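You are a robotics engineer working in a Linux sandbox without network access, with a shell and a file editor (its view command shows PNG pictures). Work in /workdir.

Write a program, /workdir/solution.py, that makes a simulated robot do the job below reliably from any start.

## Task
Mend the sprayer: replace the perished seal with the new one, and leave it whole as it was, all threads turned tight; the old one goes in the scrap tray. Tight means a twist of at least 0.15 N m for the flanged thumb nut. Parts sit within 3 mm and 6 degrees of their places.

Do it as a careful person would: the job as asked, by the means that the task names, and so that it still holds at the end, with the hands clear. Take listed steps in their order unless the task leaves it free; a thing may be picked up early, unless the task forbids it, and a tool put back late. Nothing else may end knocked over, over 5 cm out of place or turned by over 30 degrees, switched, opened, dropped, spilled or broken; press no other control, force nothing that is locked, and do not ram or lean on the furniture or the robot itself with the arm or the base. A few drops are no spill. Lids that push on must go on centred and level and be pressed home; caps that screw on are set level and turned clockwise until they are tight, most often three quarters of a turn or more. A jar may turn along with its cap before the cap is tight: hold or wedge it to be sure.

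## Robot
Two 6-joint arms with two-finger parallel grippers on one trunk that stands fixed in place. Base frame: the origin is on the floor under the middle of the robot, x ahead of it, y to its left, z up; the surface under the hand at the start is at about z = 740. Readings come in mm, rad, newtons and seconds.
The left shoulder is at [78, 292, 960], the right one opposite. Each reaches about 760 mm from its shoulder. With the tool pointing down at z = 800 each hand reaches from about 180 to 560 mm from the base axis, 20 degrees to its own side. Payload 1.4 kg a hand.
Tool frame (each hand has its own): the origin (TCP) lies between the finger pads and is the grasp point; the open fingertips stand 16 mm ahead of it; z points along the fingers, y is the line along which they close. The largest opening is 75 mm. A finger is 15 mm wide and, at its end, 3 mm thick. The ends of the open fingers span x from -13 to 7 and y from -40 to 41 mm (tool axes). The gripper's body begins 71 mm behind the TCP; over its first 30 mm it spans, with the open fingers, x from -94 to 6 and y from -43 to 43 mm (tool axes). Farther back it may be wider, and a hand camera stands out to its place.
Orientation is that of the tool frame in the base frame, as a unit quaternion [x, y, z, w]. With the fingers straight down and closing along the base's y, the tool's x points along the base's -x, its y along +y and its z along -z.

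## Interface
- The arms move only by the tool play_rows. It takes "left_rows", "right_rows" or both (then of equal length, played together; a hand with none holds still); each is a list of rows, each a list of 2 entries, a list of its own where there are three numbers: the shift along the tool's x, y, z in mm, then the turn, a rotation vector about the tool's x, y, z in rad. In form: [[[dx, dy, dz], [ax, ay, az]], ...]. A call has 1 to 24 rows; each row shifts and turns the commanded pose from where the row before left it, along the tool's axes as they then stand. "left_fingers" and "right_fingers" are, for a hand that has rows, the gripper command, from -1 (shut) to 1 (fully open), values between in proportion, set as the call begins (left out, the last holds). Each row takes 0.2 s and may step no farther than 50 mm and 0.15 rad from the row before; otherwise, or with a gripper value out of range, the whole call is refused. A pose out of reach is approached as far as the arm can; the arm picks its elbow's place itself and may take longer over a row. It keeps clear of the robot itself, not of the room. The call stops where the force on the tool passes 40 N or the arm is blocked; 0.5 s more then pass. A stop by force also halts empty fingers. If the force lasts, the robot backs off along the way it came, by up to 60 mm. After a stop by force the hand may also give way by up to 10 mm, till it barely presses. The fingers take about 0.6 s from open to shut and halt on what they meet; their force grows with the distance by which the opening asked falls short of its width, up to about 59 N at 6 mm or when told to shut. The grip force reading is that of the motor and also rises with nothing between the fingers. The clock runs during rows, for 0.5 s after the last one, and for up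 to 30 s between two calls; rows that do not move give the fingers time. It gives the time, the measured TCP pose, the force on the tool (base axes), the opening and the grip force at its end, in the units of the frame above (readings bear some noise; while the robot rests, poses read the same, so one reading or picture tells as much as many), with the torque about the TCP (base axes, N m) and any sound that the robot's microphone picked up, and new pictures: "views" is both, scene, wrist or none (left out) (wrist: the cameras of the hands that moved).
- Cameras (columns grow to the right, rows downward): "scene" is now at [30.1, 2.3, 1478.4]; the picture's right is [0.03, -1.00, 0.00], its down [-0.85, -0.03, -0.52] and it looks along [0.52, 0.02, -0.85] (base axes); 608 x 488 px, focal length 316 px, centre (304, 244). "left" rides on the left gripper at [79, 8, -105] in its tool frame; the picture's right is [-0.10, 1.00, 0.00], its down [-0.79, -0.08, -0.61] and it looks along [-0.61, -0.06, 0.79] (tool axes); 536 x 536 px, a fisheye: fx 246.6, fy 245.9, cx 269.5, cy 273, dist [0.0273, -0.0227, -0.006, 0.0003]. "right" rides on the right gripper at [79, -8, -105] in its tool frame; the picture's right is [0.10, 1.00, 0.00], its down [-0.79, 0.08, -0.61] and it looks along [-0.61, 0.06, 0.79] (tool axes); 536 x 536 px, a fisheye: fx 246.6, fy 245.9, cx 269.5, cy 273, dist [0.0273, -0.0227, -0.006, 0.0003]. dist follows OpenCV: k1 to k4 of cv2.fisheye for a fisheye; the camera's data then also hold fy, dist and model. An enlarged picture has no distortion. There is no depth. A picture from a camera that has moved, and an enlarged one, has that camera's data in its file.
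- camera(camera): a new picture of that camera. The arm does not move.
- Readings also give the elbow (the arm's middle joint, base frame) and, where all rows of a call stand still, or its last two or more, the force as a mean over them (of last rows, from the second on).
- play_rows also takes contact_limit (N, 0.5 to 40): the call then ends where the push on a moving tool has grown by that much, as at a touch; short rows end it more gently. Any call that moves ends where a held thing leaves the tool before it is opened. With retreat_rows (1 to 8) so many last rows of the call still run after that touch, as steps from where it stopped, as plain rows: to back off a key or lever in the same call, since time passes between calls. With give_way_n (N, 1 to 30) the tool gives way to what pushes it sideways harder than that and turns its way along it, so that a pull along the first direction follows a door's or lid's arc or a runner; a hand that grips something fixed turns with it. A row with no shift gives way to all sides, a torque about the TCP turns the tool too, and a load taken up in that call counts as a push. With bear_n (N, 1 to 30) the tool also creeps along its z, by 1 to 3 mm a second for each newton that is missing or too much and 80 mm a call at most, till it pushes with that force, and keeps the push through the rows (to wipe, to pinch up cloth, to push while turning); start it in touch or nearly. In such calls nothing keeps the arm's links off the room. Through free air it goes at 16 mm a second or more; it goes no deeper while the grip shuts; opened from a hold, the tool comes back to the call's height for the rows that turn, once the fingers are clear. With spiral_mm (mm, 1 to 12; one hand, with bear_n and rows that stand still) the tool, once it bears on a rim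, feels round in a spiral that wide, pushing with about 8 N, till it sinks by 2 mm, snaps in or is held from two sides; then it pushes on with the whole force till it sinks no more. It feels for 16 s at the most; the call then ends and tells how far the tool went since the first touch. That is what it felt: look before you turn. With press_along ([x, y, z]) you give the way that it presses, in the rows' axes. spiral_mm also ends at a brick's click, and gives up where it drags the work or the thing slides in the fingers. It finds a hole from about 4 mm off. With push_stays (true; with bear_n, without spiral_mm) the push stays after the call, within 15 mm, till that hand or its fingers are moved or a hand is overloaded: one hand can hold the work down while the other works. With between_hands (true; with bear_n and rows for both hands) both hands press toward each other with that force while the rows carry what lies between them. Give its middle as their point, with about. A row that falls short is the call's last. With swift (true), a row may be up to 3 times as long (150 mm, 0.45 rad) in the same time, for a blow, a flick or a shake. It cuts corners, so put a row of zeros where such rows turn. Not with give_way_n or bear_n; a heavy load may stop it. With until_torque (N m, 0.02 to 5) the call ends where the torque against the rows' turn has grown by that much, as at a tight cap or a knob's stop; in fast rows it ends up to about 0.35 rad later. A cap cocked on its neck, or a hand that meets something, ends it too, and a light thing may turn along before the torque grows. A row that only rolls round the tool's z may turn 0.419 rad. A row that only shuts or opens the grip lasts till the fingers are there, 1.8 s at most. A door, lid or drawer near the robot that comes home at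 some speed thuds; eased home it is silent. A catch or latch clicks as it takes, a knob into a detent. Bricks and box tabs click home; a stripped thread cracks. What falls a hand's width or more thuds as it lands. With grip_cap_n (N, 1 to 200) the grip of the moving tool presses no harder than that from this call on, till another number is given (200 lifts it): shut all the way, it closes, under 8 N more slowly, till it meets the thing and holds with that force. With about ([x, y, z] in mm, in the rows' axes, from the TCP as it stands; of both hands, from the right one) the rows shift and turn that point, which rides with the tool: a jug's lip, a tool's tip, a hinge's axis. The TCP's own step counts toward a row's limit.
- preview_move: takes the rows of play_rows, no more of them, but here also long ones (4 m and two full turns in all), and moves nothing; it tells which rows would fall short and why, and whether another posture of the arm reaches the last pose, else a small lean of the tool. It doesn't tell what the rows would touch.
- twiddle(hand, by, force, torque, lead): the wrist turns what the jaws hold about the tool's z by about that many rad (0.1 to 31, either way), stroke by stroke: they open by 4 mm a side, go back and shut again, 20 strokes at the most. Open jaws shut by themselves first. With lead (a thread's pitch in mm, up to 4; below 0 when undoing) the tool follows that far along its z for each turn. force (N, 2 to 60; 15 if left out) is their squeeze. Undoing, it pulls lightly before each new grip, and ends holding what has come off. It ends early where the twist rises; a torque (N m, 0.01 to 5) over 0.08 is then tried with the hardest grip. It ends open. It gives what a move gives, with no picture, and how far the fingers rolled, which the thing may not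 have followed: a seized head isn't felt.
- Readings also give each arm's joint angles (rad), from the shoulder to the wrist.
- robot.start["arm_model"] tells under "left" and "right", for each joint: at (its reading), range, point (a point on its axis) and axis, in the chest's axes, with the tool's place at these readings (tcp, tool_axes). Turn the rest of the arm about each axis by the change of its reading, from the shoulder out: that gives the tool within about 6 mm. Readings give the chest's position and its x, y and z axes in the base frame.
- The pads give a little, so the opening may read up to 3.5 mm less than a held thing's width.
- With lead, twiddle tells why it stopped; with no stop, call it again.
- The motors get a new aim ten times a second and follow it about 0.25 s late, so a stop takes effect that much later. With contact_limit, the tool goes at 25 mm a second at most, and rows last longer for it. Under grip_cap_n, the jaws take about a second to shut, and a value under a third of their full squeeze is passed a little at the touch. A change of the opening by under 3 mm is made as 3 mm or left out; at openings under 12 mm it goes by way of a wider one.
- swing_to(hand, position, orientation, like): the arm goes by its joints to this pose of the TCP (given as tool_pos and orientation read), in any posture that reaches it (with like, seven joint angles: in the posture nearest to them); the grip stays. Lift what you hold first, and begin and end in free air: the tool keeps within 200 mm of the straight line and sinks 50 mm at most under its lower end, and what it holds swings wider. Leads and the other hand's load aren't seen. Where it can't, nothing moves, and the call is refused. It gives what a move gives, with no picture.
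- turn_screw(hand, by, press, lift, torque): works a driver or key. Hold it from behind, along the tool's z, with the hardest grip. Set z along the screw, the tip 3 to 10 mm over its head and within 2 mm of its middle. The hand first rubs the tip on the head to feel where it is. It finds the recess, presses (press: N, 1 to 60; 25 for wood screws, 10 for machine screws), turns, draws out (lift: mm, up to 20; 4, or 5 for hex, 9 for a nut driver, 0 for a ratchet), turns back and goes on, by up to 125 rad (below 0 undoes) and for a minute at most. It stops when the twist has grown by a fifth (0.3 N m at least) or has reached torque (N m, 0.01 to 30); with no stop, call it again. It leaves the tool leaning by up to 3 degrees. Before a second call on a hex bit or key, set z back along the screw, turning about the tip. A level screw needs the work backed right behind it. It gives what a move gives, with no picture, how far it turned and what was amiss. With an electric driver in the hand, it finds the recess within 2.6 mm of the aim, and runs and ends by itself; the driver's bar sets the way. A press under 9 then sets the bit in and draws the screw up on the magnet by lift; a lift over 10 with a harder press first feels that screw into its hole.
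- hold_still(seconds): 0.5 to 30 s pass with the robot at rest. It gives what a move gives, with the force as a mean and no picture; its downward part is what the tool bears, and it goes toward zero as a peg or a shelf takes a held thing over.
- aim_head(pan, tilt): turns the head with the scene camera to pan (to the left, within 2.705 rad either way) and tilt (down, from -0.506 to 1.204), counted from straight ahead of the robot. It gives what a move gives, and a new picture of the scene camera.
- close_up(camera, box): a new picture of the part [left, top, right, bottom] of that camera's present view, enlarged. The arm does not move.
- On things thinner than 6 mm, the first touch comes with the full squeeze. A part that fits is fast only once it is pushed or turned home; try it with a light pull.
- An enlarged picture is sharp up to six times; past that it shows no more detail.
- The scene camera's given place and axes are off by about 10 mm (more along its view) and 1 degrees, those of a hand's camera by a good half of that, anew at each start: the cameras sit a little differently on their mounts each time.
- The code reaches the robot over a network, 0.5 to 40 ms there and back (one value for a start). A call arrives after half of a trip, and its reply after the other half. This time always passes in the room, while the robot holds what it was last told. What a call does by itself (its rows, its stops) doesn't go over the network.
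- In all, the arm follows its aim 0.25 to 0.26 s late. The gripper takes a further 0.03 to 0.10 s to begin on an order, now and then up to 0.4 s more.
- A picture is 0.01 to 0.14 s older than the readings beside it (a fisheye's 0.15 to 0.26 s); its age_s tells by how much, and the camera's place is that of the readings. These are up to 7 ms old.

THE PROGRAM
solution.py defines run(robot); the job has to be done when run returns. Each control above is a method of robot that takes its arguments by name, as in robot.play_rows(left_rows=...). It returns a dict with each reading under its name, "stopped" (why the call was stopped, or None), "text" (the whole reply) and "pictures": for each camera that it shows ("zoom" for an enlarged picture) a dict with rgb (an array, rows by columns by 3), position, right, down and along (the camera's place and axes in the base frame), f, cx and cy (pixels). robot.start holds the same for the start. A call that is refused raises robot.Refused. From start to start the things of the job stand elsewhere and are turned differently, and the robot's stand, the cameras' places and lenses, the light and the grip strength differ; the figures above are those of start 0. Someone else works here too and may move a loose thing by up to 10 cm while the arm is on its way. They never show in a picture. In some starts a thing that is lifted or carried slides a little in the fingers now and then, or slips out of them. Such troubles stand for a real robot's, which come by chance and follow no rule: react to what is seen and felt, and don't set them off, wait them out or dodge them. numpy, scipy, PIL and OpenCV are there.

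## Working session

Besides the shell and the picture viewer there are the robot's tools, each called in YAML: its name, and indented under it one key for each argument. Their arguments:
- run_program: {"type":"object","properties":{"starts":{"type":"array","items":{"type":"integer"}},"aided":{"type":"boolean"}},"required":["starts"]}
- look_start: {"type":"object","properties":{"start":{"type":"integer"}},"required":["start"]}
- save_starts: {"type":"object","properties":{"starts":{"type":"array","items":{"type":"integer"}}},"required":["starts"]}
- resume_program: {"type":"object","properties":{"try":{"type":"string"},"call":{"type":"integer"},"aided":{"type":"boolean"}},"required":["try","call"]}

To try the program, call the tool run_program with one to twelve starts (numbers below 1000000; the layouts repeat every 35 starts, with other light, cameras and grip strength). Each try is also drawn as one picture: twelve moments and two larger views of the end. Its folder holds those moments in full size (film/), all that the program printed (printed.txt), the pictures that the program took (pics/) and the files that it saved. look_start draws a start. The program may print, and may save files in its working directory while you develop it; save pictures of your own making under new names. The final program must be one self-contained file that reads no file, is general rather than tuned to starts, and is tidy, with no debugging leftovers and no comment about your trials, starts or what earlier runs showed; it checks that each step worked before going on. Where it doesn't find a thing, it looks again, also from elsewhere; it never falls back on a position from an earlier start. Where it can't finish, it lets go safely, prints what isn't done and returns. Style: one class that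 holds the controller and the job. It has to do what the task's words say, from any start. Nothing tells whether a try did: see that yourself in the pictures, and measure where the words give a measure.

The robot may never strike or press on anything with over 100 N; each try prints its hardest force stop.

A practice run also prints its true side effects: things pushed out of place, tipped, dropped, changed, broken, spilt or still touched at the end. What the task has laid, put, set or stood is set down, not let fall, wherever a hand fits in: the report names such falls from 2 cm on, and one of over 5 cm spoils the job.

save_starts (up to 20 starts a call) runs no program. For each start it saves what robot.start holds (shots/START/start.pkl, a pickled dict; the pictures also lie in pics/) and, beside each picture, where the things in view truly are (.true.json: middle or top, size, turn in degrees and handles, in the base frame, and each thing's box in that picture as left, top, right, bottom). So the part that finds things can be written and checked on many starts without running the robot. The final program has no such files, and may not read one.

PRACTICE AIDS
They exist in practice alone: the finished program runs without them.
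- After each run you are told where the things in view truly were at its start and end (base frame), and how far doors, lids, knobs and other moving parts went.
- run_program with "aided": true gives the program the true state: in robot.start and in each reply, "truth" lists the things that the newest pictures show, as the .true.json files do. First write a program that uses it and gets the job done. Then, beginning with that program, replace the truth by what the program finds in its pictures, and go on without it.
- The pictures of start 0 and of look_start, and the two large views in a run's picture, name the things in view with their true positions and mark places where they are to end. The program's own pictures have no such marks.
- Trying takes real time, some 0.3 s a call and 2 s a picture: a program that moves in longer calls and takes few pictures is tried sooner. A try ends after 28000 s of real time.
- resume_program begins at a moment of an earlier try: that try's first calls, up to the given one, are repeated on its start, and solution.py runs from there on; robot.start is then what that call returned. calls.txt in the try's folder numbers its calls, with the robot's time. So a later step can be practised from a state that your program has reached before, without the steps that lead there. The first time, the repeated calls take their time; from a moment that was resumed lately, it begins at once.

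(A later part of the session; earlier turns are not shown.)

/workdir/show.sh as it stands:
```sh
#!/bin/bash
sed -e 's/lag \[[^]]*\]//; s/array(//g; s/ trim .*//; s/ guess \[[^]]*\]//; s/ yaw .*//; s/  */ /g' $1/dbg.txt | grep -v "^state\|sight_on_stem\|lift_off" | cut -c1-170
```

```bash
cd /workdir && cat src/c_3steps.py src/z_run.py
```

```text
    # ------------------------------------------------------------------ getting ready

    def stroke_ends(self, hand, lean):
        """The headings between which a hand can turn about the stem, or None if it cannot work there."""
        own = self.heading(hand, (0, 0, 0))
        if not all(self.reaches(hand, self.pinch(z * UP, own, lean)) for z in (75, 190)):
            return None
        ends = [own, own]
        for end, (step, z) in enumerate(((-0.1, 150), (0.1, 165))):
            while (abs(ends[end] - own) < 1.55 and abs(ends[end]) < 2.1
                   and self.reaches(hand, self.pinch(z * UP, ends[end] + step, lean))):
                ends[end] += step
        return tuple(ends)

    def best_hand(self, target=None):
        """The hand and lean for the stem, with the ends of its stroke: long strokes, little lean, a target in range."""
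        def merit(option):
            hand, lean, (low, high) = option
            return (high - low - 3 * lean + 0.7 * (hand == "left") + 0.3 * (hand == self.active)
                    + 9 * (target is not None and self.in_range(hand, target, lean - 0.04)))

        options = [(hand, lean, self.stroke_ends(hand, lean)) for hand in HANDS for lean in (0.18, 0.27, 0.36, 0.45)]
        options = [option for option in options if option[2]]
        if not options:
            raise Unfinished("the sprayer is out of reach")
        return max(options, key=merit)

    def choose_hand(self, target=None):
        """Give the work on the stem to the best hand; its reach is known well only once it is calibrated."""
        self.hand, self.lean, self.stroke = self.best_hand(target)
        calibrated = bool(self.sightings[self.hand])
        self.use(self.hand)
        self.facing = self.heading(self.hand, (0, 0, 0))
        if not calibrated:
            self.choose_hand(target)

    def calibrate(self, hand):
        """Learn where a hand's camera and its tool truly are, from its fingertips and from the stand."""
        own, mounted = self.heading(hand, (0, 0, 0)), False
        self.fingers(hand, 75)
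        for back, z, turn, lean in ((110, 240, 0, 0.1), (60, 225, 0, 0.3), (30, 200, 0.5, 0.35), (30, 200, -0.5, 0.35),
                                    (150, 215, 0.3, 0.3), (150, 215, -0.3, 0.3)):
            if len(self.sightings[hand]) == 3:
                break
            poses = (self.stance((-far * np.cos(own), -far * np.sin(own), z), own + turn, lean)
                     for far in range(back, 400, 30))
            self.travel(hand, next(pose for pose in poses if self.reaches(hand, pose)))
            mounted = mounted or self.find_fingers(hand)
            if mounted:
                self.sight_stand(hand, self.observe(hand, 120 * UP))
        if not self.sightings[hand]:
            raise Unfinished(f"the {hand} hand's camera could not be calibrated")

    def prepare(self):
        """Find the stand, the new seal, the tray and a place that both hands reach."""
        for hand in HANDS:
            self.park(hand)
        for pan, tilt in ((0, 0.9), (0.3, 1.0), (-0.3, 1.0), (None, None)):
            if self.find_stand():
                break
            if pan is None:
                raise Unfinished("the sprayer was not found")
            self.call("aim_head", pan=pan, tilt=tilt)
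        for name in ("new seal", "tray"):
            self.lying[name] = self.search(name, np.zeros(3))
        main, lean, _ = self.best_hand()
        leans = {hand: lean if hand == main else 0.25 for hand in HANDS}
        self.handover = next((at for at in self.free_places(self.look("scene"), "new seal")
                              if all(self.in_range(hand, at, lean - 0.08) for hand, lean in leans.items())
                              and all(self.grip_heading(hand, "new seal", at, lean, 12) is not None
                                      for hand, lean in leans.items())), None)

    # ------------------------------------------------------------------ lying parts

    def approach(self, hand, name, lean):
        """Hover over a lying part and see exactly where it is; gives the pose that grips it, if in reach."""
        part, wrong = PARTS[name], []
        for _ in range(8):
            at = self.lying[name][:3, 3]
            heading = self.grip_heading(hand, name, at, lean)
            if heading is None:
                return None
            self.use(hand)
            self.release(hand, name)
            self.travel(hand, self.lookout(hand, self.pinch(at + (part["height"] + 24) * UP, heading, lean)))
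            views = self.observe(hand, at + part["height"] / 2 * UP, 52)
            pose = self.fit_part(views[1], name, [self.pose(at=at)], (30, 30, 10, 0.03, 0.03, 0.01), 0.1)
            if pose is None:
                wrong.append(at)
                pose = self.spot(views[0], name, at, 140, wrong)
            elif np.linalg.norm(pose[:3, 3] - at) < 16:
                self.lying[name] = pose
                return self.pinch(pose[:3, 3] + part["grip"][0] * UP, heading, lean)
            self.lying[name] = self.search(name, at, wrong) if pose is None else pose
        raise Unfinished(f"the {name} was not found")

    def take_lying(self, hand, name, lean):
        """Pick a part up from where it lies; tells whether the hand reaches it."""
        for _ in range(5):
            tool = self.approach(hand, name, lean)
            if tool is None:
                return False
            self.settle(hand, self.nudged(tool, (PARTS[name]["height"] + 2) * UP), 1.5, tries=2)
            if self.settle(hand, tool, 1.0, speed=10, tries=4) and self.grip(hand, name):
                self.held[hand] = name, self.inverse(self.tool(hand)) @ self.lying[name]
                lifted = self.nudged(tool, 22 * UP)
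                self.move(hand, lifted, self.lookout(hand, lifted), speed=12)
                if self.sight_held(hand, self.observe(hand, self.held_at(hand))):
                    del self.lying[name]
                    return True
                self.move(hand, lifted, self.nudged(tool, 2 * UP), speed=12)
            self.release(hand, name)
            self.move(hand, self.nudged(tool, 30 * UP), speed=15)
        raise Unfinished(f"the {name} could not be picked up")

    def set_down(self, hand, at, heading):
        """Stand the held part at a place and let go; tells whether the place bore it at the right height."""
        name, goal = self.held[hand][0], self.holding(hand, at, heading)
        goal = self.nudged(goal, max(0, at[2] - self.apply(goal, FINGERTIP)[2]) * UP)
        self.travel(hand, self.nudged(goal, 14 * UP))
        borne = -11 < self.lower(hand, goal, 15) < 7
        if borne:
            self.lying[name] = self.pose(at=np.r_[self.held_at(hand)[:2], at[2]])
            self.release(hand, name)
        self.move(hand, self.nudged(goal, 32 * UP), speed=15)
        return borne

    def free_places(self, view, name, handing_over=False):
        """Places with room for a part, the handiest first; one is kept free for handing parts over."""
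        def cost(at):
            apart = np.inf if self.handover is None else np.linalg.norm(at - self.handover)
            if handing_over and apart < np.inf:
                return apart
            cramped = max(0, 140 - self.ahead(self.hand, at)) + max(0, at[0] - 20)
            return np.linalg.norm(at) + 4 * cramped + 300 * (apart < 75)

        places = sorted((at for at in self.bare_places(view)
                         if self.clearance(at[None]) > PARTS[name]["radius"] + 14 and (name != "nut" or at[2] == 0)),
                        key=cost)
        while places:
            at = places[0]
            places = [other for other in places if np.linalg.norm(other - at) > 18]
            yield at

    def lay_down(self, hand, taker, lean):
        """Lay the held part on a bare place from which a hand can take it again with this lean."""
        name = self.held[hand][0]
        for camera in (hand, "scene", hand):
            if camera == "scene":
                self.park(hand)
            for at in self.free_places(self.look(camera), name, taker != hand):
                if not self.in_range(taker, at, lean):
                    continue
                heading = self.best_heading(hand, at, lambda h: self.holding(hand, at, h), name, 9)
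                if heading is None or self.grip_heading(taker, name, at, lean, 9) is None:
                    continue
                if self.set_down(hand, at, heading):
                    return self.check_lying(hand, name)
        raise Unfinished(f"there is no room to lay the {name} down")

    def check_lying(self, hand, name):
        """See that a part lies where the hand has just left it, or else find it."""
        at = self.lying[name][:3, 3]
        views = self.observe(hand, at + PARTS[name]["height"] / 2 * UP)
        pose = self.fit_part(views[1], name, [self.lying[name]], (30, 30, 10, 0.03, 0.03, 0.01), 0.08)
        if pose is None:
            self.locate(hand, name, at)
        else:
            self.lying[name] = pose

    def locate(self, hand, name, at):
        """Find a part that has gone astray from a point: on the stem, close by or anywhere."""
        self.lying.pop(name, None)
        if np.linalg.norm(at[:2]) > 45 or self.sight_on_stem(name) is None:
            near = np.array([at[0], at[1], 4.0])
            pose = self.spot(self.look(self.active), name, near, 140)
            self.lying[name] = self.search(name, near) if pose is None else pose

    def fetch(self, name, hand, lean):
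        """Get a lying part into a hand; if it lies out of reach, it is first brought nearer."""
        for _ in range(3):
            if self.take_lying(hand, name, lean):
                return
            ways = ((helper, slant) for slant in (0.3, 0.0, 0.55, -0.2) for helper in HANDS)
            helper = next((helper for helper, slant in ways if self.take_lying(helper, name, slant)), None)
            if helper is None:
                break
            self.lay_down(helper, hand, lean)
        raise Unfinished(f"the {name} lies out of reach")

    def tray_heading(self, hand, pose_at):
        at = self.apply(self.lying["tray"], 4 * UP)
        return self.best_heading(hand, at, lambda heading: pose_at(at, heading), "old seal", but=["tray"])

    def scrap(self):
        """Lay the old seal in the tray, with a hand that reaches there."""
        for _ in range(8):
            hand, at = self.active, self.lying["tray"][:3, 3]
            holds = hand and self.held[hand]
            heading = self.tray_heading(hand, lambda at, h: self.holding(hand, at, h)) if holds else None
            if heading is None:
                ways = ((helper, lean) for lean in (0.25, 0.1, 0.5) for helper in HANDS[::-1]
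                        if self.tray_heading(helper, lambda at, h: self.pinch(at, h, lean)) is not None)
                helper, lean = next(ways, (None, None))
                if helper is None:
                    break
                if holds:
                    self.lay_down(hand, helper, lean)
                self.fetch("old seal", helper, lean)
                continue
            self.travel(hand, self.holding(hand, at + 60 * UP, heading))
            tray = self.spot(self.look(hand), "tray", at, 120)
            self.lying["tray"] = self.search("tray", at) if tray is None else tray
            self.use(hand)
            if tray is not None and np.linalg.norm(tray[:2, 3] - at[:2]) < 20:
                if self.set_down(hand, np.r_[tray[:2, 3], 4], heading):
                    self.check_lying(hand, "old seal")
                    return
        raise Unfinished("the tray could not be reached")

    def scrapped(self):
        if "old seal" not in self.lying:
            return False
        return np.abs(self.apply(self.inverse(self.lying["tray"]), self.lying["old seal"][:3, 3])[:2]).max() < 45

    # ------------------------------------------------------------------ parts on the stem

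    def over_stem(self, z, heading=None):
        return self.pinch(z * UP, self.facing if heading is None else heading, self.lean)

    def sight_on_stem(self, name):
        """Look at the stem; gives the pose of a part that is on it and notes it in the stack, or None."""
        hand, part = self.hand, PARTS[name]
        self.use(hand)
        self.release(hand, name)
        self.travel(hand, self.over_stem(part["seat"] + part["height"] + (10 if name == "nut" else 22)))
        views, stem = self.observe(hand, (part["seat"] + 12) * UP, 50), [(-1, 4.8, 0, STEM_TOP - part["seat"])]
        guesses = [self.pose(at=z * UP) for z in (part["seat"], part["seat"] + 7)]
        if name == "ring":
            stem.append((-1, 20, 0, 10))
            aside = self.circle(1, 0)[0][::2]
            guesses += [self.pose(0.25 * np.cross(UP, way), 5 * way + (part["seat"] + 5) * UP) for way in aside]
        pose = self.fit_part(views[1], name, guesses, (10, 10, 10, 0.1, 0.1, 0.01), 0.06, stem)
        seen = None if pose is None else self.inverse(views[1]["pose"]) @ pose
        self.stack = [other for other in self.stack if other != name] + [name] * (pose is not None)
        self.sight_stand(hand, views)
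        return None if pose is None else views[1]["pose"] @ seen

    def take_off(self, name):
        """Lift the topmost part off the stem.

        The ring collapses as it leaves the stem and then sinks in the grip, so it is taken deep and lifted briskly.
        """
        hand, part, sinks = self.hand, PARTS[name], 8 * (name == "ring")
        height, width, _ = part["grip"]
        for _ in range(4):
            pose = self.sight_on_stem(name)
            if pose is None:
                return self.locate(hand, name, np.zeros(3))
            if name == "nut":
                return self.unscrew(pose[2, 3])
            tool = self.over_stem(part["seat"] - 10 if sinks else pose[2, 3] + height)
            self.settle(hand, self.over_stem(pose[2, 3] + part["height"] + 4), 1.5, tries=2)
            if not (self.settle(hand, tool, 0.8, speed=10, tries=5) and self.grip(hand, name)):
                height += 1.5 * np.sign(self.now[hand + "_grip_width"] - width)
            elif self.lift_off(name, pose[2, 3] - sinks, 25 if sinks else 10):
                return
        raise Unfinished(f"the {name} could not be lifted off")

    def lift_off(self, name, z, speed):
        """Draw the gripped part, whose foot is at height z, up; tells whether it has come clear of the stem."""
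        hand, tool = self.hand, self.tool(self.hand)
        self.held[hand] = name, self.inverse(tool) @ self.pose(at=z * UP)
        self.stack.remove(name)
        self.move(hand, self.nudged(tool, (STEM_TOP + 16 - z) * UP), speed=speed, free=False)
        self.sight_held(hand, self.observe(hand, self.held_at(hand)))
        if self.held_at(hand)[2] > STEM_TOP + 3:
            return True
        self.lower(hand, self.holding(hand, z * UP, self.bearing(hand, tool)), 0)
        self.stack.append(name)
        self.held[hand] = None
        return False

    def align(self):
        """See the held part and the stem in one picture; tells whether both were seen."""
        views = self.observe(self.hand, (STEM_TOP - 4) * UP, 58)
        return self.sight_held(self.hand, views) and self.sight_stand(self.hand, views)

    def thread_on(self):
        """Bring the held part over the stem and feel it in; tells whether it has entered."""
        hand, name = self.hand, self.held[self.hand][0]
        mouth = (PARTS["face"]["seat"] + PARTS["face"]["height"] if name == "ring" else STEM_TOP) * UP
        self.travel(hand, self.holding(hand, (STEM_TOP + 22) * UP, self.facing))
        self.align()
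        for attempt, (radius, angle) in enumerate([(0, 0), (0, 0)] + [(2.2, k * 2.4) for k in range(7)]):
            at = mouth + radius * np.array([np.cos(self.facing + angle), np.sin(self.facing + angle), 0])
            self.settle(hand, self.holding(hand, at + 5 * UP, self.facing), 1.0, 10, 4)
            if attempt % 3 != 2 and not self.align() and attempt < 2:
                continue
            self.settle(hand, self.holding(hand, at + 3 * UP, self.facing), 0.5, 8)
            self.move(hand, self.holding(hand, at - 7 * UP, self.facing), speed=3, free=False)
            if self.held_at(hand)[2] < mouth[2] - 4.5:
                return True
        self.move(hand, self.holding(hand, (STEM_TOP + 22) * UP, self.facing), speed=10)
        return False

    def put_on(self, name):
        """Put the held part on the stem and let it down to its seat."""
        hand = self.hand
        if not self.thread_on():
            self.lay_down(hand, hand, self.lean)
            return
        self.lower(hand, self.holding(hand, (THREAD_TOP if name == "nut" else PARTS[name]["seat"]) * UP, self.facing))
        self.stack.append(name)
        self.held[hand] = None

    def seated(self, name):
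        """Look whether a part sits in its place on the stem."""
        pose = self.sight_on_stem(name)
        return (pose is not None and np.abs(pose[:3, 3] - PARTS[name]["seat"] * UP).max() < 2.5
                and pose[2, 2] > np.cos(0.07))

    # ------------------------------------------------------------------ the nut

    def swing(self, z, heading, rise=0.0, rate=0.14, free=True, **options):
        """Turn the hand about the stem to a heading, with the fingertips at height z."""
        start = self.bearing(self.hand, self.tool(self.hand))
        shares = np.linspace(0, 1, int(abs(heading - start) / rate) + 3)[1:]
        path = [self.over_stem(z + share * rise, start + share * (heading - start)) for share in shares]
        return self.follow(self.hand, path, free, **options)

    def grip_nut(self, z, heading, hard=False):
        """Take a new hold of the nut, whose foot is at height z."""
        hand, z = self.hand, z + PARTS["nut"]["grip"][0]
        for _ in range(3):
            self.release(hand, "nut")
            self.swing(z, heading)
            self.settle(hand, self.over_stem(z, heading), 1.2, tries=3)
            if self.grip(hand, "nut", hard):
                return
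            z += 3
        raise Unfinished("the nut could not be gripped")

    def comes_away(self):
        """Pull lightly at the gripped nut; tells whether it follows."""
        tool = self.tool(self.hand)
        self.move(self.hand, self.nudged(tool, 8 * UP), speed=5, free=False)
        if self.tool(self.hand)[2, 3] - tool[2, 3] > 4:
            return True
        self.move(self.hand, tool, speed=5, free=False)
        return False

    def unscrew(self, z):
        """Turn the nut, whose foot is at height z, off its thread, stroke by stroke, and lift it off."""
        hand, (low, high) = self.hand, self.stroke
        for heading in (high, low):
            self.swing(154, heading)
            self.sight_stand(hand, self.observe(hand, 125 * UP))
        self.move(hand, self.over_stem(z + 7, low), speed=10)
        rise = PITCH * (high - low) / (2 * np.pi)
        for stroke in range(int(14 * PITCH / rise)):
            self.grip_nut(z, low, hard=stroke == 0)
            self.swing(z + 7, high, rise, free=False)
            z = min(z + rise, THREAD_TOP)
            if z > THREAD_TOP - 1.2 and self.comes_away() and self.lift_off("nut", z + 6, 10):
                self.swing(STEM_TOP + 23, self.facing)
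                return
        raise Unfinished("the nut does not come off")

    def twist(self):
        """The torque against a clockwise turn of the working hand."""
        return self.now[self.hand + "_ft_torque"][2]

    def tighten(self, z, friction):
        """Turn the gripped nut on in small steps; tells whether it bears the full twist."""
        start, twists = self.bearing(self.hand, self.tool(self.hand)), [0.0]
        for turn in np.arange(0.07, 0.95, 0.07):
            self.follow(self.hand, [self.over_stem(z + 7, start - turn)] * 2, free=False)
            twists.append(self.twist() - friction)
            if np.mean(twists[-2:]) > TIGHT:
                return True
        return False

    def screw_on(self):
        """Turn the gripped nut down its thread, stroke by stroke; tells whether it got tight."""
        (low, high), z, seat, idle = self.stroke, THREAD_TOP, PARTS["nut"]["seat"], [0.0]
        fall = PITCH * (high - low) / (2 * np.pi)
        self.swing(z + 7, high, free=False)
        for _ in range(int(12 * PITCH / fall)):
            spun = self.swing(z + 5, low, -fall, free=False, until_torque=TIGHT)
            if spun:
                z = max(z - fall, seat - 1.5)
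                idle.append(self.twist())
            down = not spun or z < seat - 1
            self.grip_nut(max(z, seat), high, hard=down)
            if down and self.tighten(max(z, seat), max(0, np.median(idle))):
                return True
        return False

    # ------------------------------------------------------------------ the job

    def remove(self, name):
        """Get the topmost part off the sprayer and laid down; tells whether it then lies where it should."""
        if name in self.stack:
            self.choose_hand(self.lying["tray"][:3, 3] if name == "old seal" else None)
            self.take_off(name)
        if name == "old seal" and name not in self.stack and not self.scrapped():
            self.scrap()
        elif self.held[self.hand]:
            self.lay_down(self.hand, self.hand, self.lean)
        return self.scrapped() if name == "old seal" else name in self.lying

    def mount_part(self, name):
        """Get a part onto the sprayer; tells whether it then sits in its place."""
        if name in self.stack:
            self.take_off(name)
        elif name in self.lying:
            self.choose_hand(self.lying[name][:3, 3])
            self.fetch(name, self.hand, self.lean)
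        if not self.held[self.hand]:
            return False
        self.put_on(name)
        return name in self.stack and (name != "nut" or self.screw_on()) and self.seated(name)

    def persist(self, step, name):
        """Repeat a step until it has worked, finding the part again whenever it slips from the fingers."""
        setbacks = 0
        for _ in range(7):
            try:
                if step(name):
                    return
            except Dropped:
                hand = self.active
                at = self.held_at(hand)
                self.release(hand, name)
                self.travel(hand, self.raised(hand, self.tool(hand), 170))
                self.locate(hand, name, at)
            except Unfinished:
                setbacks += 1
                if setbacks == 3:
                    raise
        raise Unfinished(f"the {name} could not be brought to its place")

    def let_go(self):
        """Lay down what the hands hold and take them clear, as far as that can be done."""
        for hand in sorted(HANDS, key=lambda hand: hand != self.active):
            with suppress(Unfinished, Dropped, self.robot.Refused):
                if self.held[hand]:
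                    self.lay_down(hand, hand, self.lean)
            self.held[hand] = None
            with suppress(Unfinished, self.robot.Refused):
                self.fingers(hand, 75)
                self.park(hand)

    def mend(self):
        """Do the whole job, or let go and tell what is left of it."""
        steps = [(self.remove, name, f"take the {name} off") for name in self.stack[::-1]]
        steps += [(self.mount_part, name, f"fit the {name}") for name in ("new seal", *ABOVE_SEAL)]
        try:
            self.prepare()
            while steps:
                self.persist(*steps[0][:2])
                del steps[0]
            self.use(None)
            print("The sprayer is mended and the old seal lies in the scrap tray.")
        except (Unfinished, self.robot.Refused) as trouble:
            print(f"Stopped: {trouble}. Not done: {', '.join(step[2] for step in steps) or 'clear the hands'}.")
            self.let_go()


def run(robot):
    SprayerJob(robot).mend()
```

```bash
cd /workdir; ./show.sh runs/027_start102 | grep -v "fingers 0 34\|swing\|twist\|comes_away" | tail -120 | cut -c1-220; cat src/dev.py
```

```text
[454-473 t638.2] thread_on -> True
[473-476 t641.1] lower left . -> 0.1
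[454-476 t641.1] put_on ring -> None
 [480] fit ring q0.88 ([ -0.31, 0.35, 113.98]), [0.02, 0. ])) true [0.0, 0.0, 114.0] tilt 0
 [480] stand l True n25 q0.85 [ 0.75 -0.51 -0.37 -0.03 0.05 -0.03]
[476-480 t643.6] seated ring -> True
[440-480 t643.6] mount_part ring -> True
choose left 0.18 [-1.94 1.26] -0.34 stem [470.04 160.74 740. ]
 [486] fit nut q0.38 None true [-115.0, 72.0, 2.0] tilt 172
[486-486 t663.4] spot . nut [-109.55, 77.02, 4.25] . . -> None
[490-490 t667.5] spot . nut [-100.0, 80.0, 4.0] . . -> None
[491-491 t667.5] spot . nut [-211.45, 80.0, 4.0] . . -> None
[492-492 t667.5] spot . nut [-100.0, 240.0, 4.0] . . -> None
[493-493 t667.5] spot . nut [60.0, 80.0, 4.0] . . -> None
[494-494 t667.5] spot . nut [60.0, 240.0, 4.0] . . -> None
[495-495 t667.5] spot . nut [-100.0, 400.0, 4.0] . . -> None
[496-496 t667.5] spot . nut [60.0, 400.0, 4.0] . . -> None
[499-499 t671.6] spot . nut [-100.0, 80.0, 4.0] . . -> None
[502-502 t674.2] spot . nut [-211.45, 80.0, 4.0] . . -> None
[505-505 t677.3] spot . nut [-100.0, -80.0, 4.0] . . -> None
[508-508 t681.6] spot . nut [-100.0, 240.0, 4.0] . . -> None
[511-511 t685.0] spot . nut [60.0, 80.0, 4.0] . . -> None
[514-514 t688.9] spot . nut [-211.45, -80.0, 4.0] . . -> None
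[517-517 t693.1] spot . nut [-211.45, 240.0, 4.0] . . -> None
[520-520 t698.1] spot . nut [60.0, -80.0, 4.0] . . -> None
[523-523 t702.4] spot . nut [60.0, 240.0, 4.0] . . -> None
[528-528 t710.4] spot . nut [-100.0, -240.0, 4.0] . . -> None
[533-533 t718.3] spot . nut [-100.0, 400.0, 4.0] . . -> None
[537-537 t726.0] spot . nut [-211.45, -240.0, 4.0] . . -> None
[541-541 t733.6] spot . nut [-211.45, 400.0, 4.0] . . -> None
[546-546 t740.4] spot . nut [-100.0, -400.0, 4.0] . . -> None
[549-549 t742.8] spot . nut [-211.45, -400.0, 4.0] . . -> None
[552-552 t746.1] spot . nut [60.0, -400.0, 4.0] . . -> None
choose left 0.18 [-1.94 1.26] -0.34 stem [470.04 160.74 740. ]
 [559] fit nut q0.36 None true [-115.0, 72.0, 2.0] tilt 172
[559-559 t754.0] spot . nut [-109.55, 77.02, 4.25] . . -> None
[563-563 t758.2] spot . nut [-100.0, 80.0, 4.0] . . -> None
[564-564 t758.2] spot . nut [-211.45, 80.0, 4.0] . . -> None
[565-565 t758.2] spot . nut [-100.0, 240.0, 4.0] . . -> None
[566-566 t758.2] spot . nut [60.0, 80.0, 4.0] . . -> None
[567-567 t758.2] spot . nut [60.0, 240.0, 4.0] . . -> None
[568-568 t758.2] spot . nut [-100.0, 400.0, 4.0] . . -> None
[569-569 t758.2] spot . nut [60.0, 400.0, 4.0] . . -> None
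[572-572 t762.3] spot . nut [-100.0, 80.0, 4.0] . . -> None
[575-575 t764.8] spot . nut [-211.45, 80.0, 4.0] . . -> None
[578-578 t768.0] spot . nut [-100.0, -80.0, 4.0] . . -> None
[581-581 t772.2] spot . nut [-100.0, 240.0, 4.0] . . -> None
[584-584 t775.6] spot . nut [60.0, 80.0, 4.0] . . -> None
[587-587 t779.5] spot . nut [-211.45, -80.0, 4.0] . . -> None
[590-590 t783.8] spot . nut [-211.45, 240.0, 4.0] . . -> None
[593-593 t788.8] spot . nut [60.0, -80.0, 4.0] . . -> None
[596-596 t793.0] spot . nut [60.0, 240.0, 4.0] . . -> None
[601-601 t801.1] spot . nut [-100.0, -240.0, 4.0] . . -> None
[606-606 t808.8] spot . nut [-100.0, 400.0, 4.0] . . -> None
[610-610 t816.7] spot . nut [-211.45, -240.0, 4.0] . . -> None
[614-614 t824.4] spot . nut [-211.45, 400.0, 4.0] . . -> None
[619-619 t831.1] spot . nut [-100.0, -400.0, 4.0] . . -> None
[622-622 t833.5] spot . nut [-211.45, -400.0, 4.0] . . -> None
[625-625 t836.8] spot . nut [60.0, -400.0, 4.0] . . -> None
choose left 0.18 [-1.94 1.26] -0.34 stem [470.04 160.74 740. ]
 [632] fit nut q0.38 None true [-115.0, 72.0, 2.0] tilt 172
[632-632 t844.8] spot . nut [-109.55, 77.02, 4.25] . . -> None
[636-636 t849.0] spot . nut [-100.0, 80.0, 4.0] . . -> None
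[637-637 t849.0] spot . nut [-211.45, 80.0, 4.0] . . -> None
[638-638 t849.0] spot . nut [-100.0, 240.0, 4.0] . . -> None
[639-639 t849.0] spot . nut [60.0, 80.0, 4.0] . . -> None
[640-640 t849.0] spot . nut [60.0, 240.0, 4.0] . . -> None
[641-641 t849.0] spot . nut [-100.0, 400.0, 4.0] . . -> None
[642-642 t849.0] spot . nut [60.0, 400.0, 4.0] . . -> None
[645-645 t853.1] spot . nut [-100.0, 80.0, 4.0] . . -> None
[648-648 t855.6] spot . nut [-211.45, 80.0, 4.0] . . -> None
[651-651 t858.8] spot . nut [-100.0, -80.0, 4.0] . . -> None
[654-654 t863.0] spot . nut [-100.0, 240.0, 4.0] . . -> None
[657-657 t866.4] spot . nut [60.0, 80.0, 4.0] . . -> None
[660-660 t870.4] spot . nut [-211.45, -80.0, 4.0] . . -> None
[663-663 t874.6] spot . nut [-211.45, 240.0, 4.0] . . -> None
[666-666 t879.6] spot . nut [60.0, -80.0, 4.0] . . -> None
[669-669 t883.9] spot . nut [60.0, 240.0, 4.0] . . -> None
[674-674 t891.9] spot . nut [-100.0, -240.0, 4.0] . . -> None
[679-679 t899.6] spot . nut [-100.0, 400.0, 4.0] . . -> None
[683-683 t907.3] spot . nut [-211.45, -240.0, 4.0] . . -> None
[687-687 t915.1] spot . nut [-211.45, 400.0, 4.0] . . -> None
[692-692 t921.8] spot . nut [-100.0, -400.0, 4.0] . . -> None
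[695-695 t924.3] spot . nut [-211.45, -400.0, 4.0] . . -> None
[698-698 t927.6] spot . nut [60.0, -400.0, 4.0] . . -> None
Traceback (most recent call last):
 File "solution.py", line 1381, in mend
 self.persist(*steps[0][:2])
 ~~~~~~~~~~~~^^^^^^^^^^^^^^^
 File "solution.py", line 1349, in persist
 if step(name):
 ~~~~^^^^^^
 File "solution.py", line 1452, in g
 t=time.process_time(); n=self.n; r=f(self,*a,**k)
 ~^^^^^^^^^^^^^
 File "solution.py", line 1338, in mount_part
 self.fetch(name, self.hand, self.lean)
 ~~~~~~~~~~^^^^^^^^^^^^^^^^^^^^^^^^^^^^
 File "solution.py", line 1452, in g
 t=time.process_time(); n=self.n; r=f(self,*a,**k)
 ~^^^^^^^^^^^^^
 File "solution.py", line 1101, in fetch
 if self.take_lying(hand, name, lean):
 ~~~~~~~~~~~~~~~^^^^^^^^^^^^^^^^^^
 File "solution.py", line 1452, in g
 t=time.process_time(); n=self.n; r=f(self,*a,**k)
 ~^^^^^^^^^^^^^
 File "solution.py", line 1019, in take_lying
 tool = self.approach(hand, name, lean)
 File "solution.py", line 1013, in approach
 self.lying[name] = self.search(name, at, wrong) if pose is None else pose
 ~~~~~~~~~~~^^^^^^^^^^^^^^^^^
 File "solution.py", line 1452, in g
 t=time.process_time(); n=self.n; r=f(self,*a,**k)
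 ~^^^^^^^^^^^^^
 File "solution.py", line 742, in search
 raise Unfinished(f"the {name} was not found")
<run_path>.Unfinished: the nut was not found

wall 03:27:59 cpu 68.760143636

import pickle, time, sys, traceback, os
np.set_printoptions(precision=2, suppress=True, linewidth=200)
LOG = open('dbg.txt', 'w') if __name__ != 'offline' else sys.stdout
def P(*a): print(*a, file=LOG, flush=True)
class Dev(SprayerJob):
    n = 0
    def call(self, name, **kw):
        r = super().call(name, **kw); self.n += 1
        if r.get('stopped'): P('  STOPPED', self.n, name, r['stopped'])
        if 'out of reach' in r['text'] and name != 'preview_move': P('  SHORT', self.n, [l for l in r['text'].split('\n') if 'out of reach' in l])
        extra = [l for l in r['text'].split('\n') if 'sound' in l or 'microphone' in l or 'heard' in l]
        if extra: P('  SOUND', self.n, extra)
        if r.get('truth'): self.truth = {t['name']: t for t in r['truth'] if 'centre' in t} | {k: v for k, v in getattr(self, 'truth', {}).items() if k not in [t['name'] for t in r['truth']]}
        return r
    def st(self, h, tag=''):
        T = self.tool(h)
        P(f'[{self.n} t{self.now["time_s"]}]', tag, h[0], T[:3, 3], 'lag', np.round((self.aim[h] - self.joints(h)) * 1e3), 'F', self.now[h + '_force'], 'T', self.now[h + '_ft_torque'], 'w', self.now[h + '_grip_width'], self.now[h + '_grasp_force'])
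    def keep(self, tag, **kw):
        def slim(v):
            if isinstance(v, dict) and 'image' in v: return {k: (x.astype(np.float16) if k == 'image' else x) for k, x in v.items() if not callable(x)}
            if isinstance(v, list): return [slim(x) for x in v]
            return v
        os.makedirs('k', exist_ok=True)
        pickle.dump({k: slim(v) for k, v in kw.items()} | dict(stack=list(self.stack), tag=tag), open(f'k/{self.n:04d}_{tag}.pkl', 'wb'))
    def state(self, fn='state.pkl'):
        pickle.dump({k: v for k, v in self.__dict__.items() if k not in ('robot', 'now')}, open(fn, 'wb')); P('state', fn, 'at call', self.n)
    def load(self, fn):
        self.__dict__.update(pickle.load(open(fn, 'rb')))
def resume(robot, fn):
    j = Dev.__new__(Dev); j.load(fn); j.robot = robot; j.now = robot.start; return j
NM={'nut':'flanged thumb nut','ring':'bumper ring','face':'spray face','strainer':'gauze strainer','old seal':'perished seal','new seal':'new seal','tray':'scrap tray'}
def _tr(self,name):
    T=getattr(self,'truth',{})
    if NM[name] not in T or 'spray valve stand' not in T: return ''
    t=T[NM[name]]; s=T['spray valve stand']['centre']
    return f"true {[t['centre'][0]-s[0],t['centre'][1]-s[1]-21,t['centre'][2]-740-PARTS[name]['height']/2]} tilt {t['tilt']} yaw {t['yaw']}"
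Dev.tr=_tr
def _observe(self,hand,at,radius=48):
    vs=SprayerJob.observe(self,hand,at,radius)
    self.keep('obs',views=vs,tool=self.tool(hand),truth=dict(getattr(self,'truth',{})),held=self.held[hand],hand=hand,lying=dict(self.lying)); return vs
Dev.observe=_observe
def _fit(self,*a,**k):
    r=SprayerJob.fit(self,*a,**k); self.shares=getattr(self,'shares',[])[-30:]+[r[1]]; return r
Dev.fit=_fit
def _fp(self,view,name,guesses,*a,**k):
    self.shares=[0]; T=SprayerJob.fit_part(self,view,name,guesses,*a,**k)
    P(f'   [{self.n}] fit',name,'q%.2f'%max(self.shares),None if T is None else (T[:3,3],np.degrees(T[:2,2])),'guess',guesses[0][:3,3],self.tr(name)); return T
Dev.fit_part=_fp
def _ss(self,hand,views):
    self.shares=[0]; a=self.tool(hand); ok=SprayerJob.sight_stand(self,hand,views)
    P(f'   [{self.n}] stand',hand[0],ok,'n%d'%(len(self.shares)-1),'q%.2f'%max(self.shares),self.gap(self.tool(hand),a)*[1,1,1,57,57,57],'trim',self.trim[hand][:3,3]); return ok
Dev.sight_stand=_ss
def _fg(self,hand,opening,force=None):
    w=SprayerJob.fingers(self,hand,opening,force)
    if force or 50<opening<57: self.st(hand,f'fingers {opening} {force}')
    return w
Dev.fingers=_fg

def _wrap(nm, show=True, save=False):
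    f=getattr(SprayerJob,nm)
    def g(self,*a,**k):
        brief=[x if isinstance(x,str) else np.round(x,2).tolist() if isinstance(x,float) or (isinstance(x,np.ndarray) and x.ndim==1) else '.' for x in a]
        if save: self.state(f'st{self.n:04d}_{nm}.pkl')
        t=time.process_time(); n=self.n; r=f(self,*a,**k)
        rr=np.round(r[:3,3],1).tolist() if isinstance(r,np.ndarray) and r.ndim==2 else round(float(r),1) if isinstance(r,float) else r
        P(f'[{n}-{self.n} t{self.now["time_s"]}] {nm}',*brief,'->',rr)
        return r
    setattr(Dev,nm,g)
for _nm in ('search','spot','lower','set_down','thread_on','seated','comes_away','take_lying','sight_on_stem','find_stand','find_fingers','calibrate','lift_off'):
    _wrap(_nm)
for _nm in ('remove','mount_part','scrap','screw_on'): _wrap(_nm,save=True)
for _nm in ('locate','fetch','put_on','tighten','prepare','let_go'): _wrap(_nm)
_wrap('unscrew',save=True)
def _ch(self,target=None):
    SprayerJob.choose_hand(self,target); P('choose',self.hand,self.lean,np.round(self.stroke,2),round(self.facing,2),'stem',self.inverse(self.room)[:3,3])
Dev.choose_hand=_ch
def _tw(self):
    t=SprayerJob.twist(self); P('     twist',t,'at %.2f'%self.bearing(self.hand,self.tool(self.hand)),'w',self.now[self.hand+'_grip_width']); return t
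Dev.twist=_tw
def _lg(self):
    P(traceback.format_exc()); SprayerJob.let_go(self)
Dev.let_go=_lg
def _loc(self,hand,name,at):
    self.st(hand,'LOCATE '+name); self.look('scene'); P('   ',self.tr(name)); SprayerJob.locate(self,hand,name,at); P('   located',name in self.stack,self.lying.get(name,np.eye(4))[:3,3],self.tr(name))
Dev.locate=_loc
def _sw(self,z,heading,rise=0.,rate=.14,free=True,**o):
    r=SprayerJob.swing(self,z,heading,rise,rate,free,**o)
    if not free: self.st(self.hand,f'swing z{z:.1f} to {heading:.2f} at {self.bearing(self.hand,self.tool(self.hand)):.2f} {r}')
    return r
Dev.swing=_sw
```

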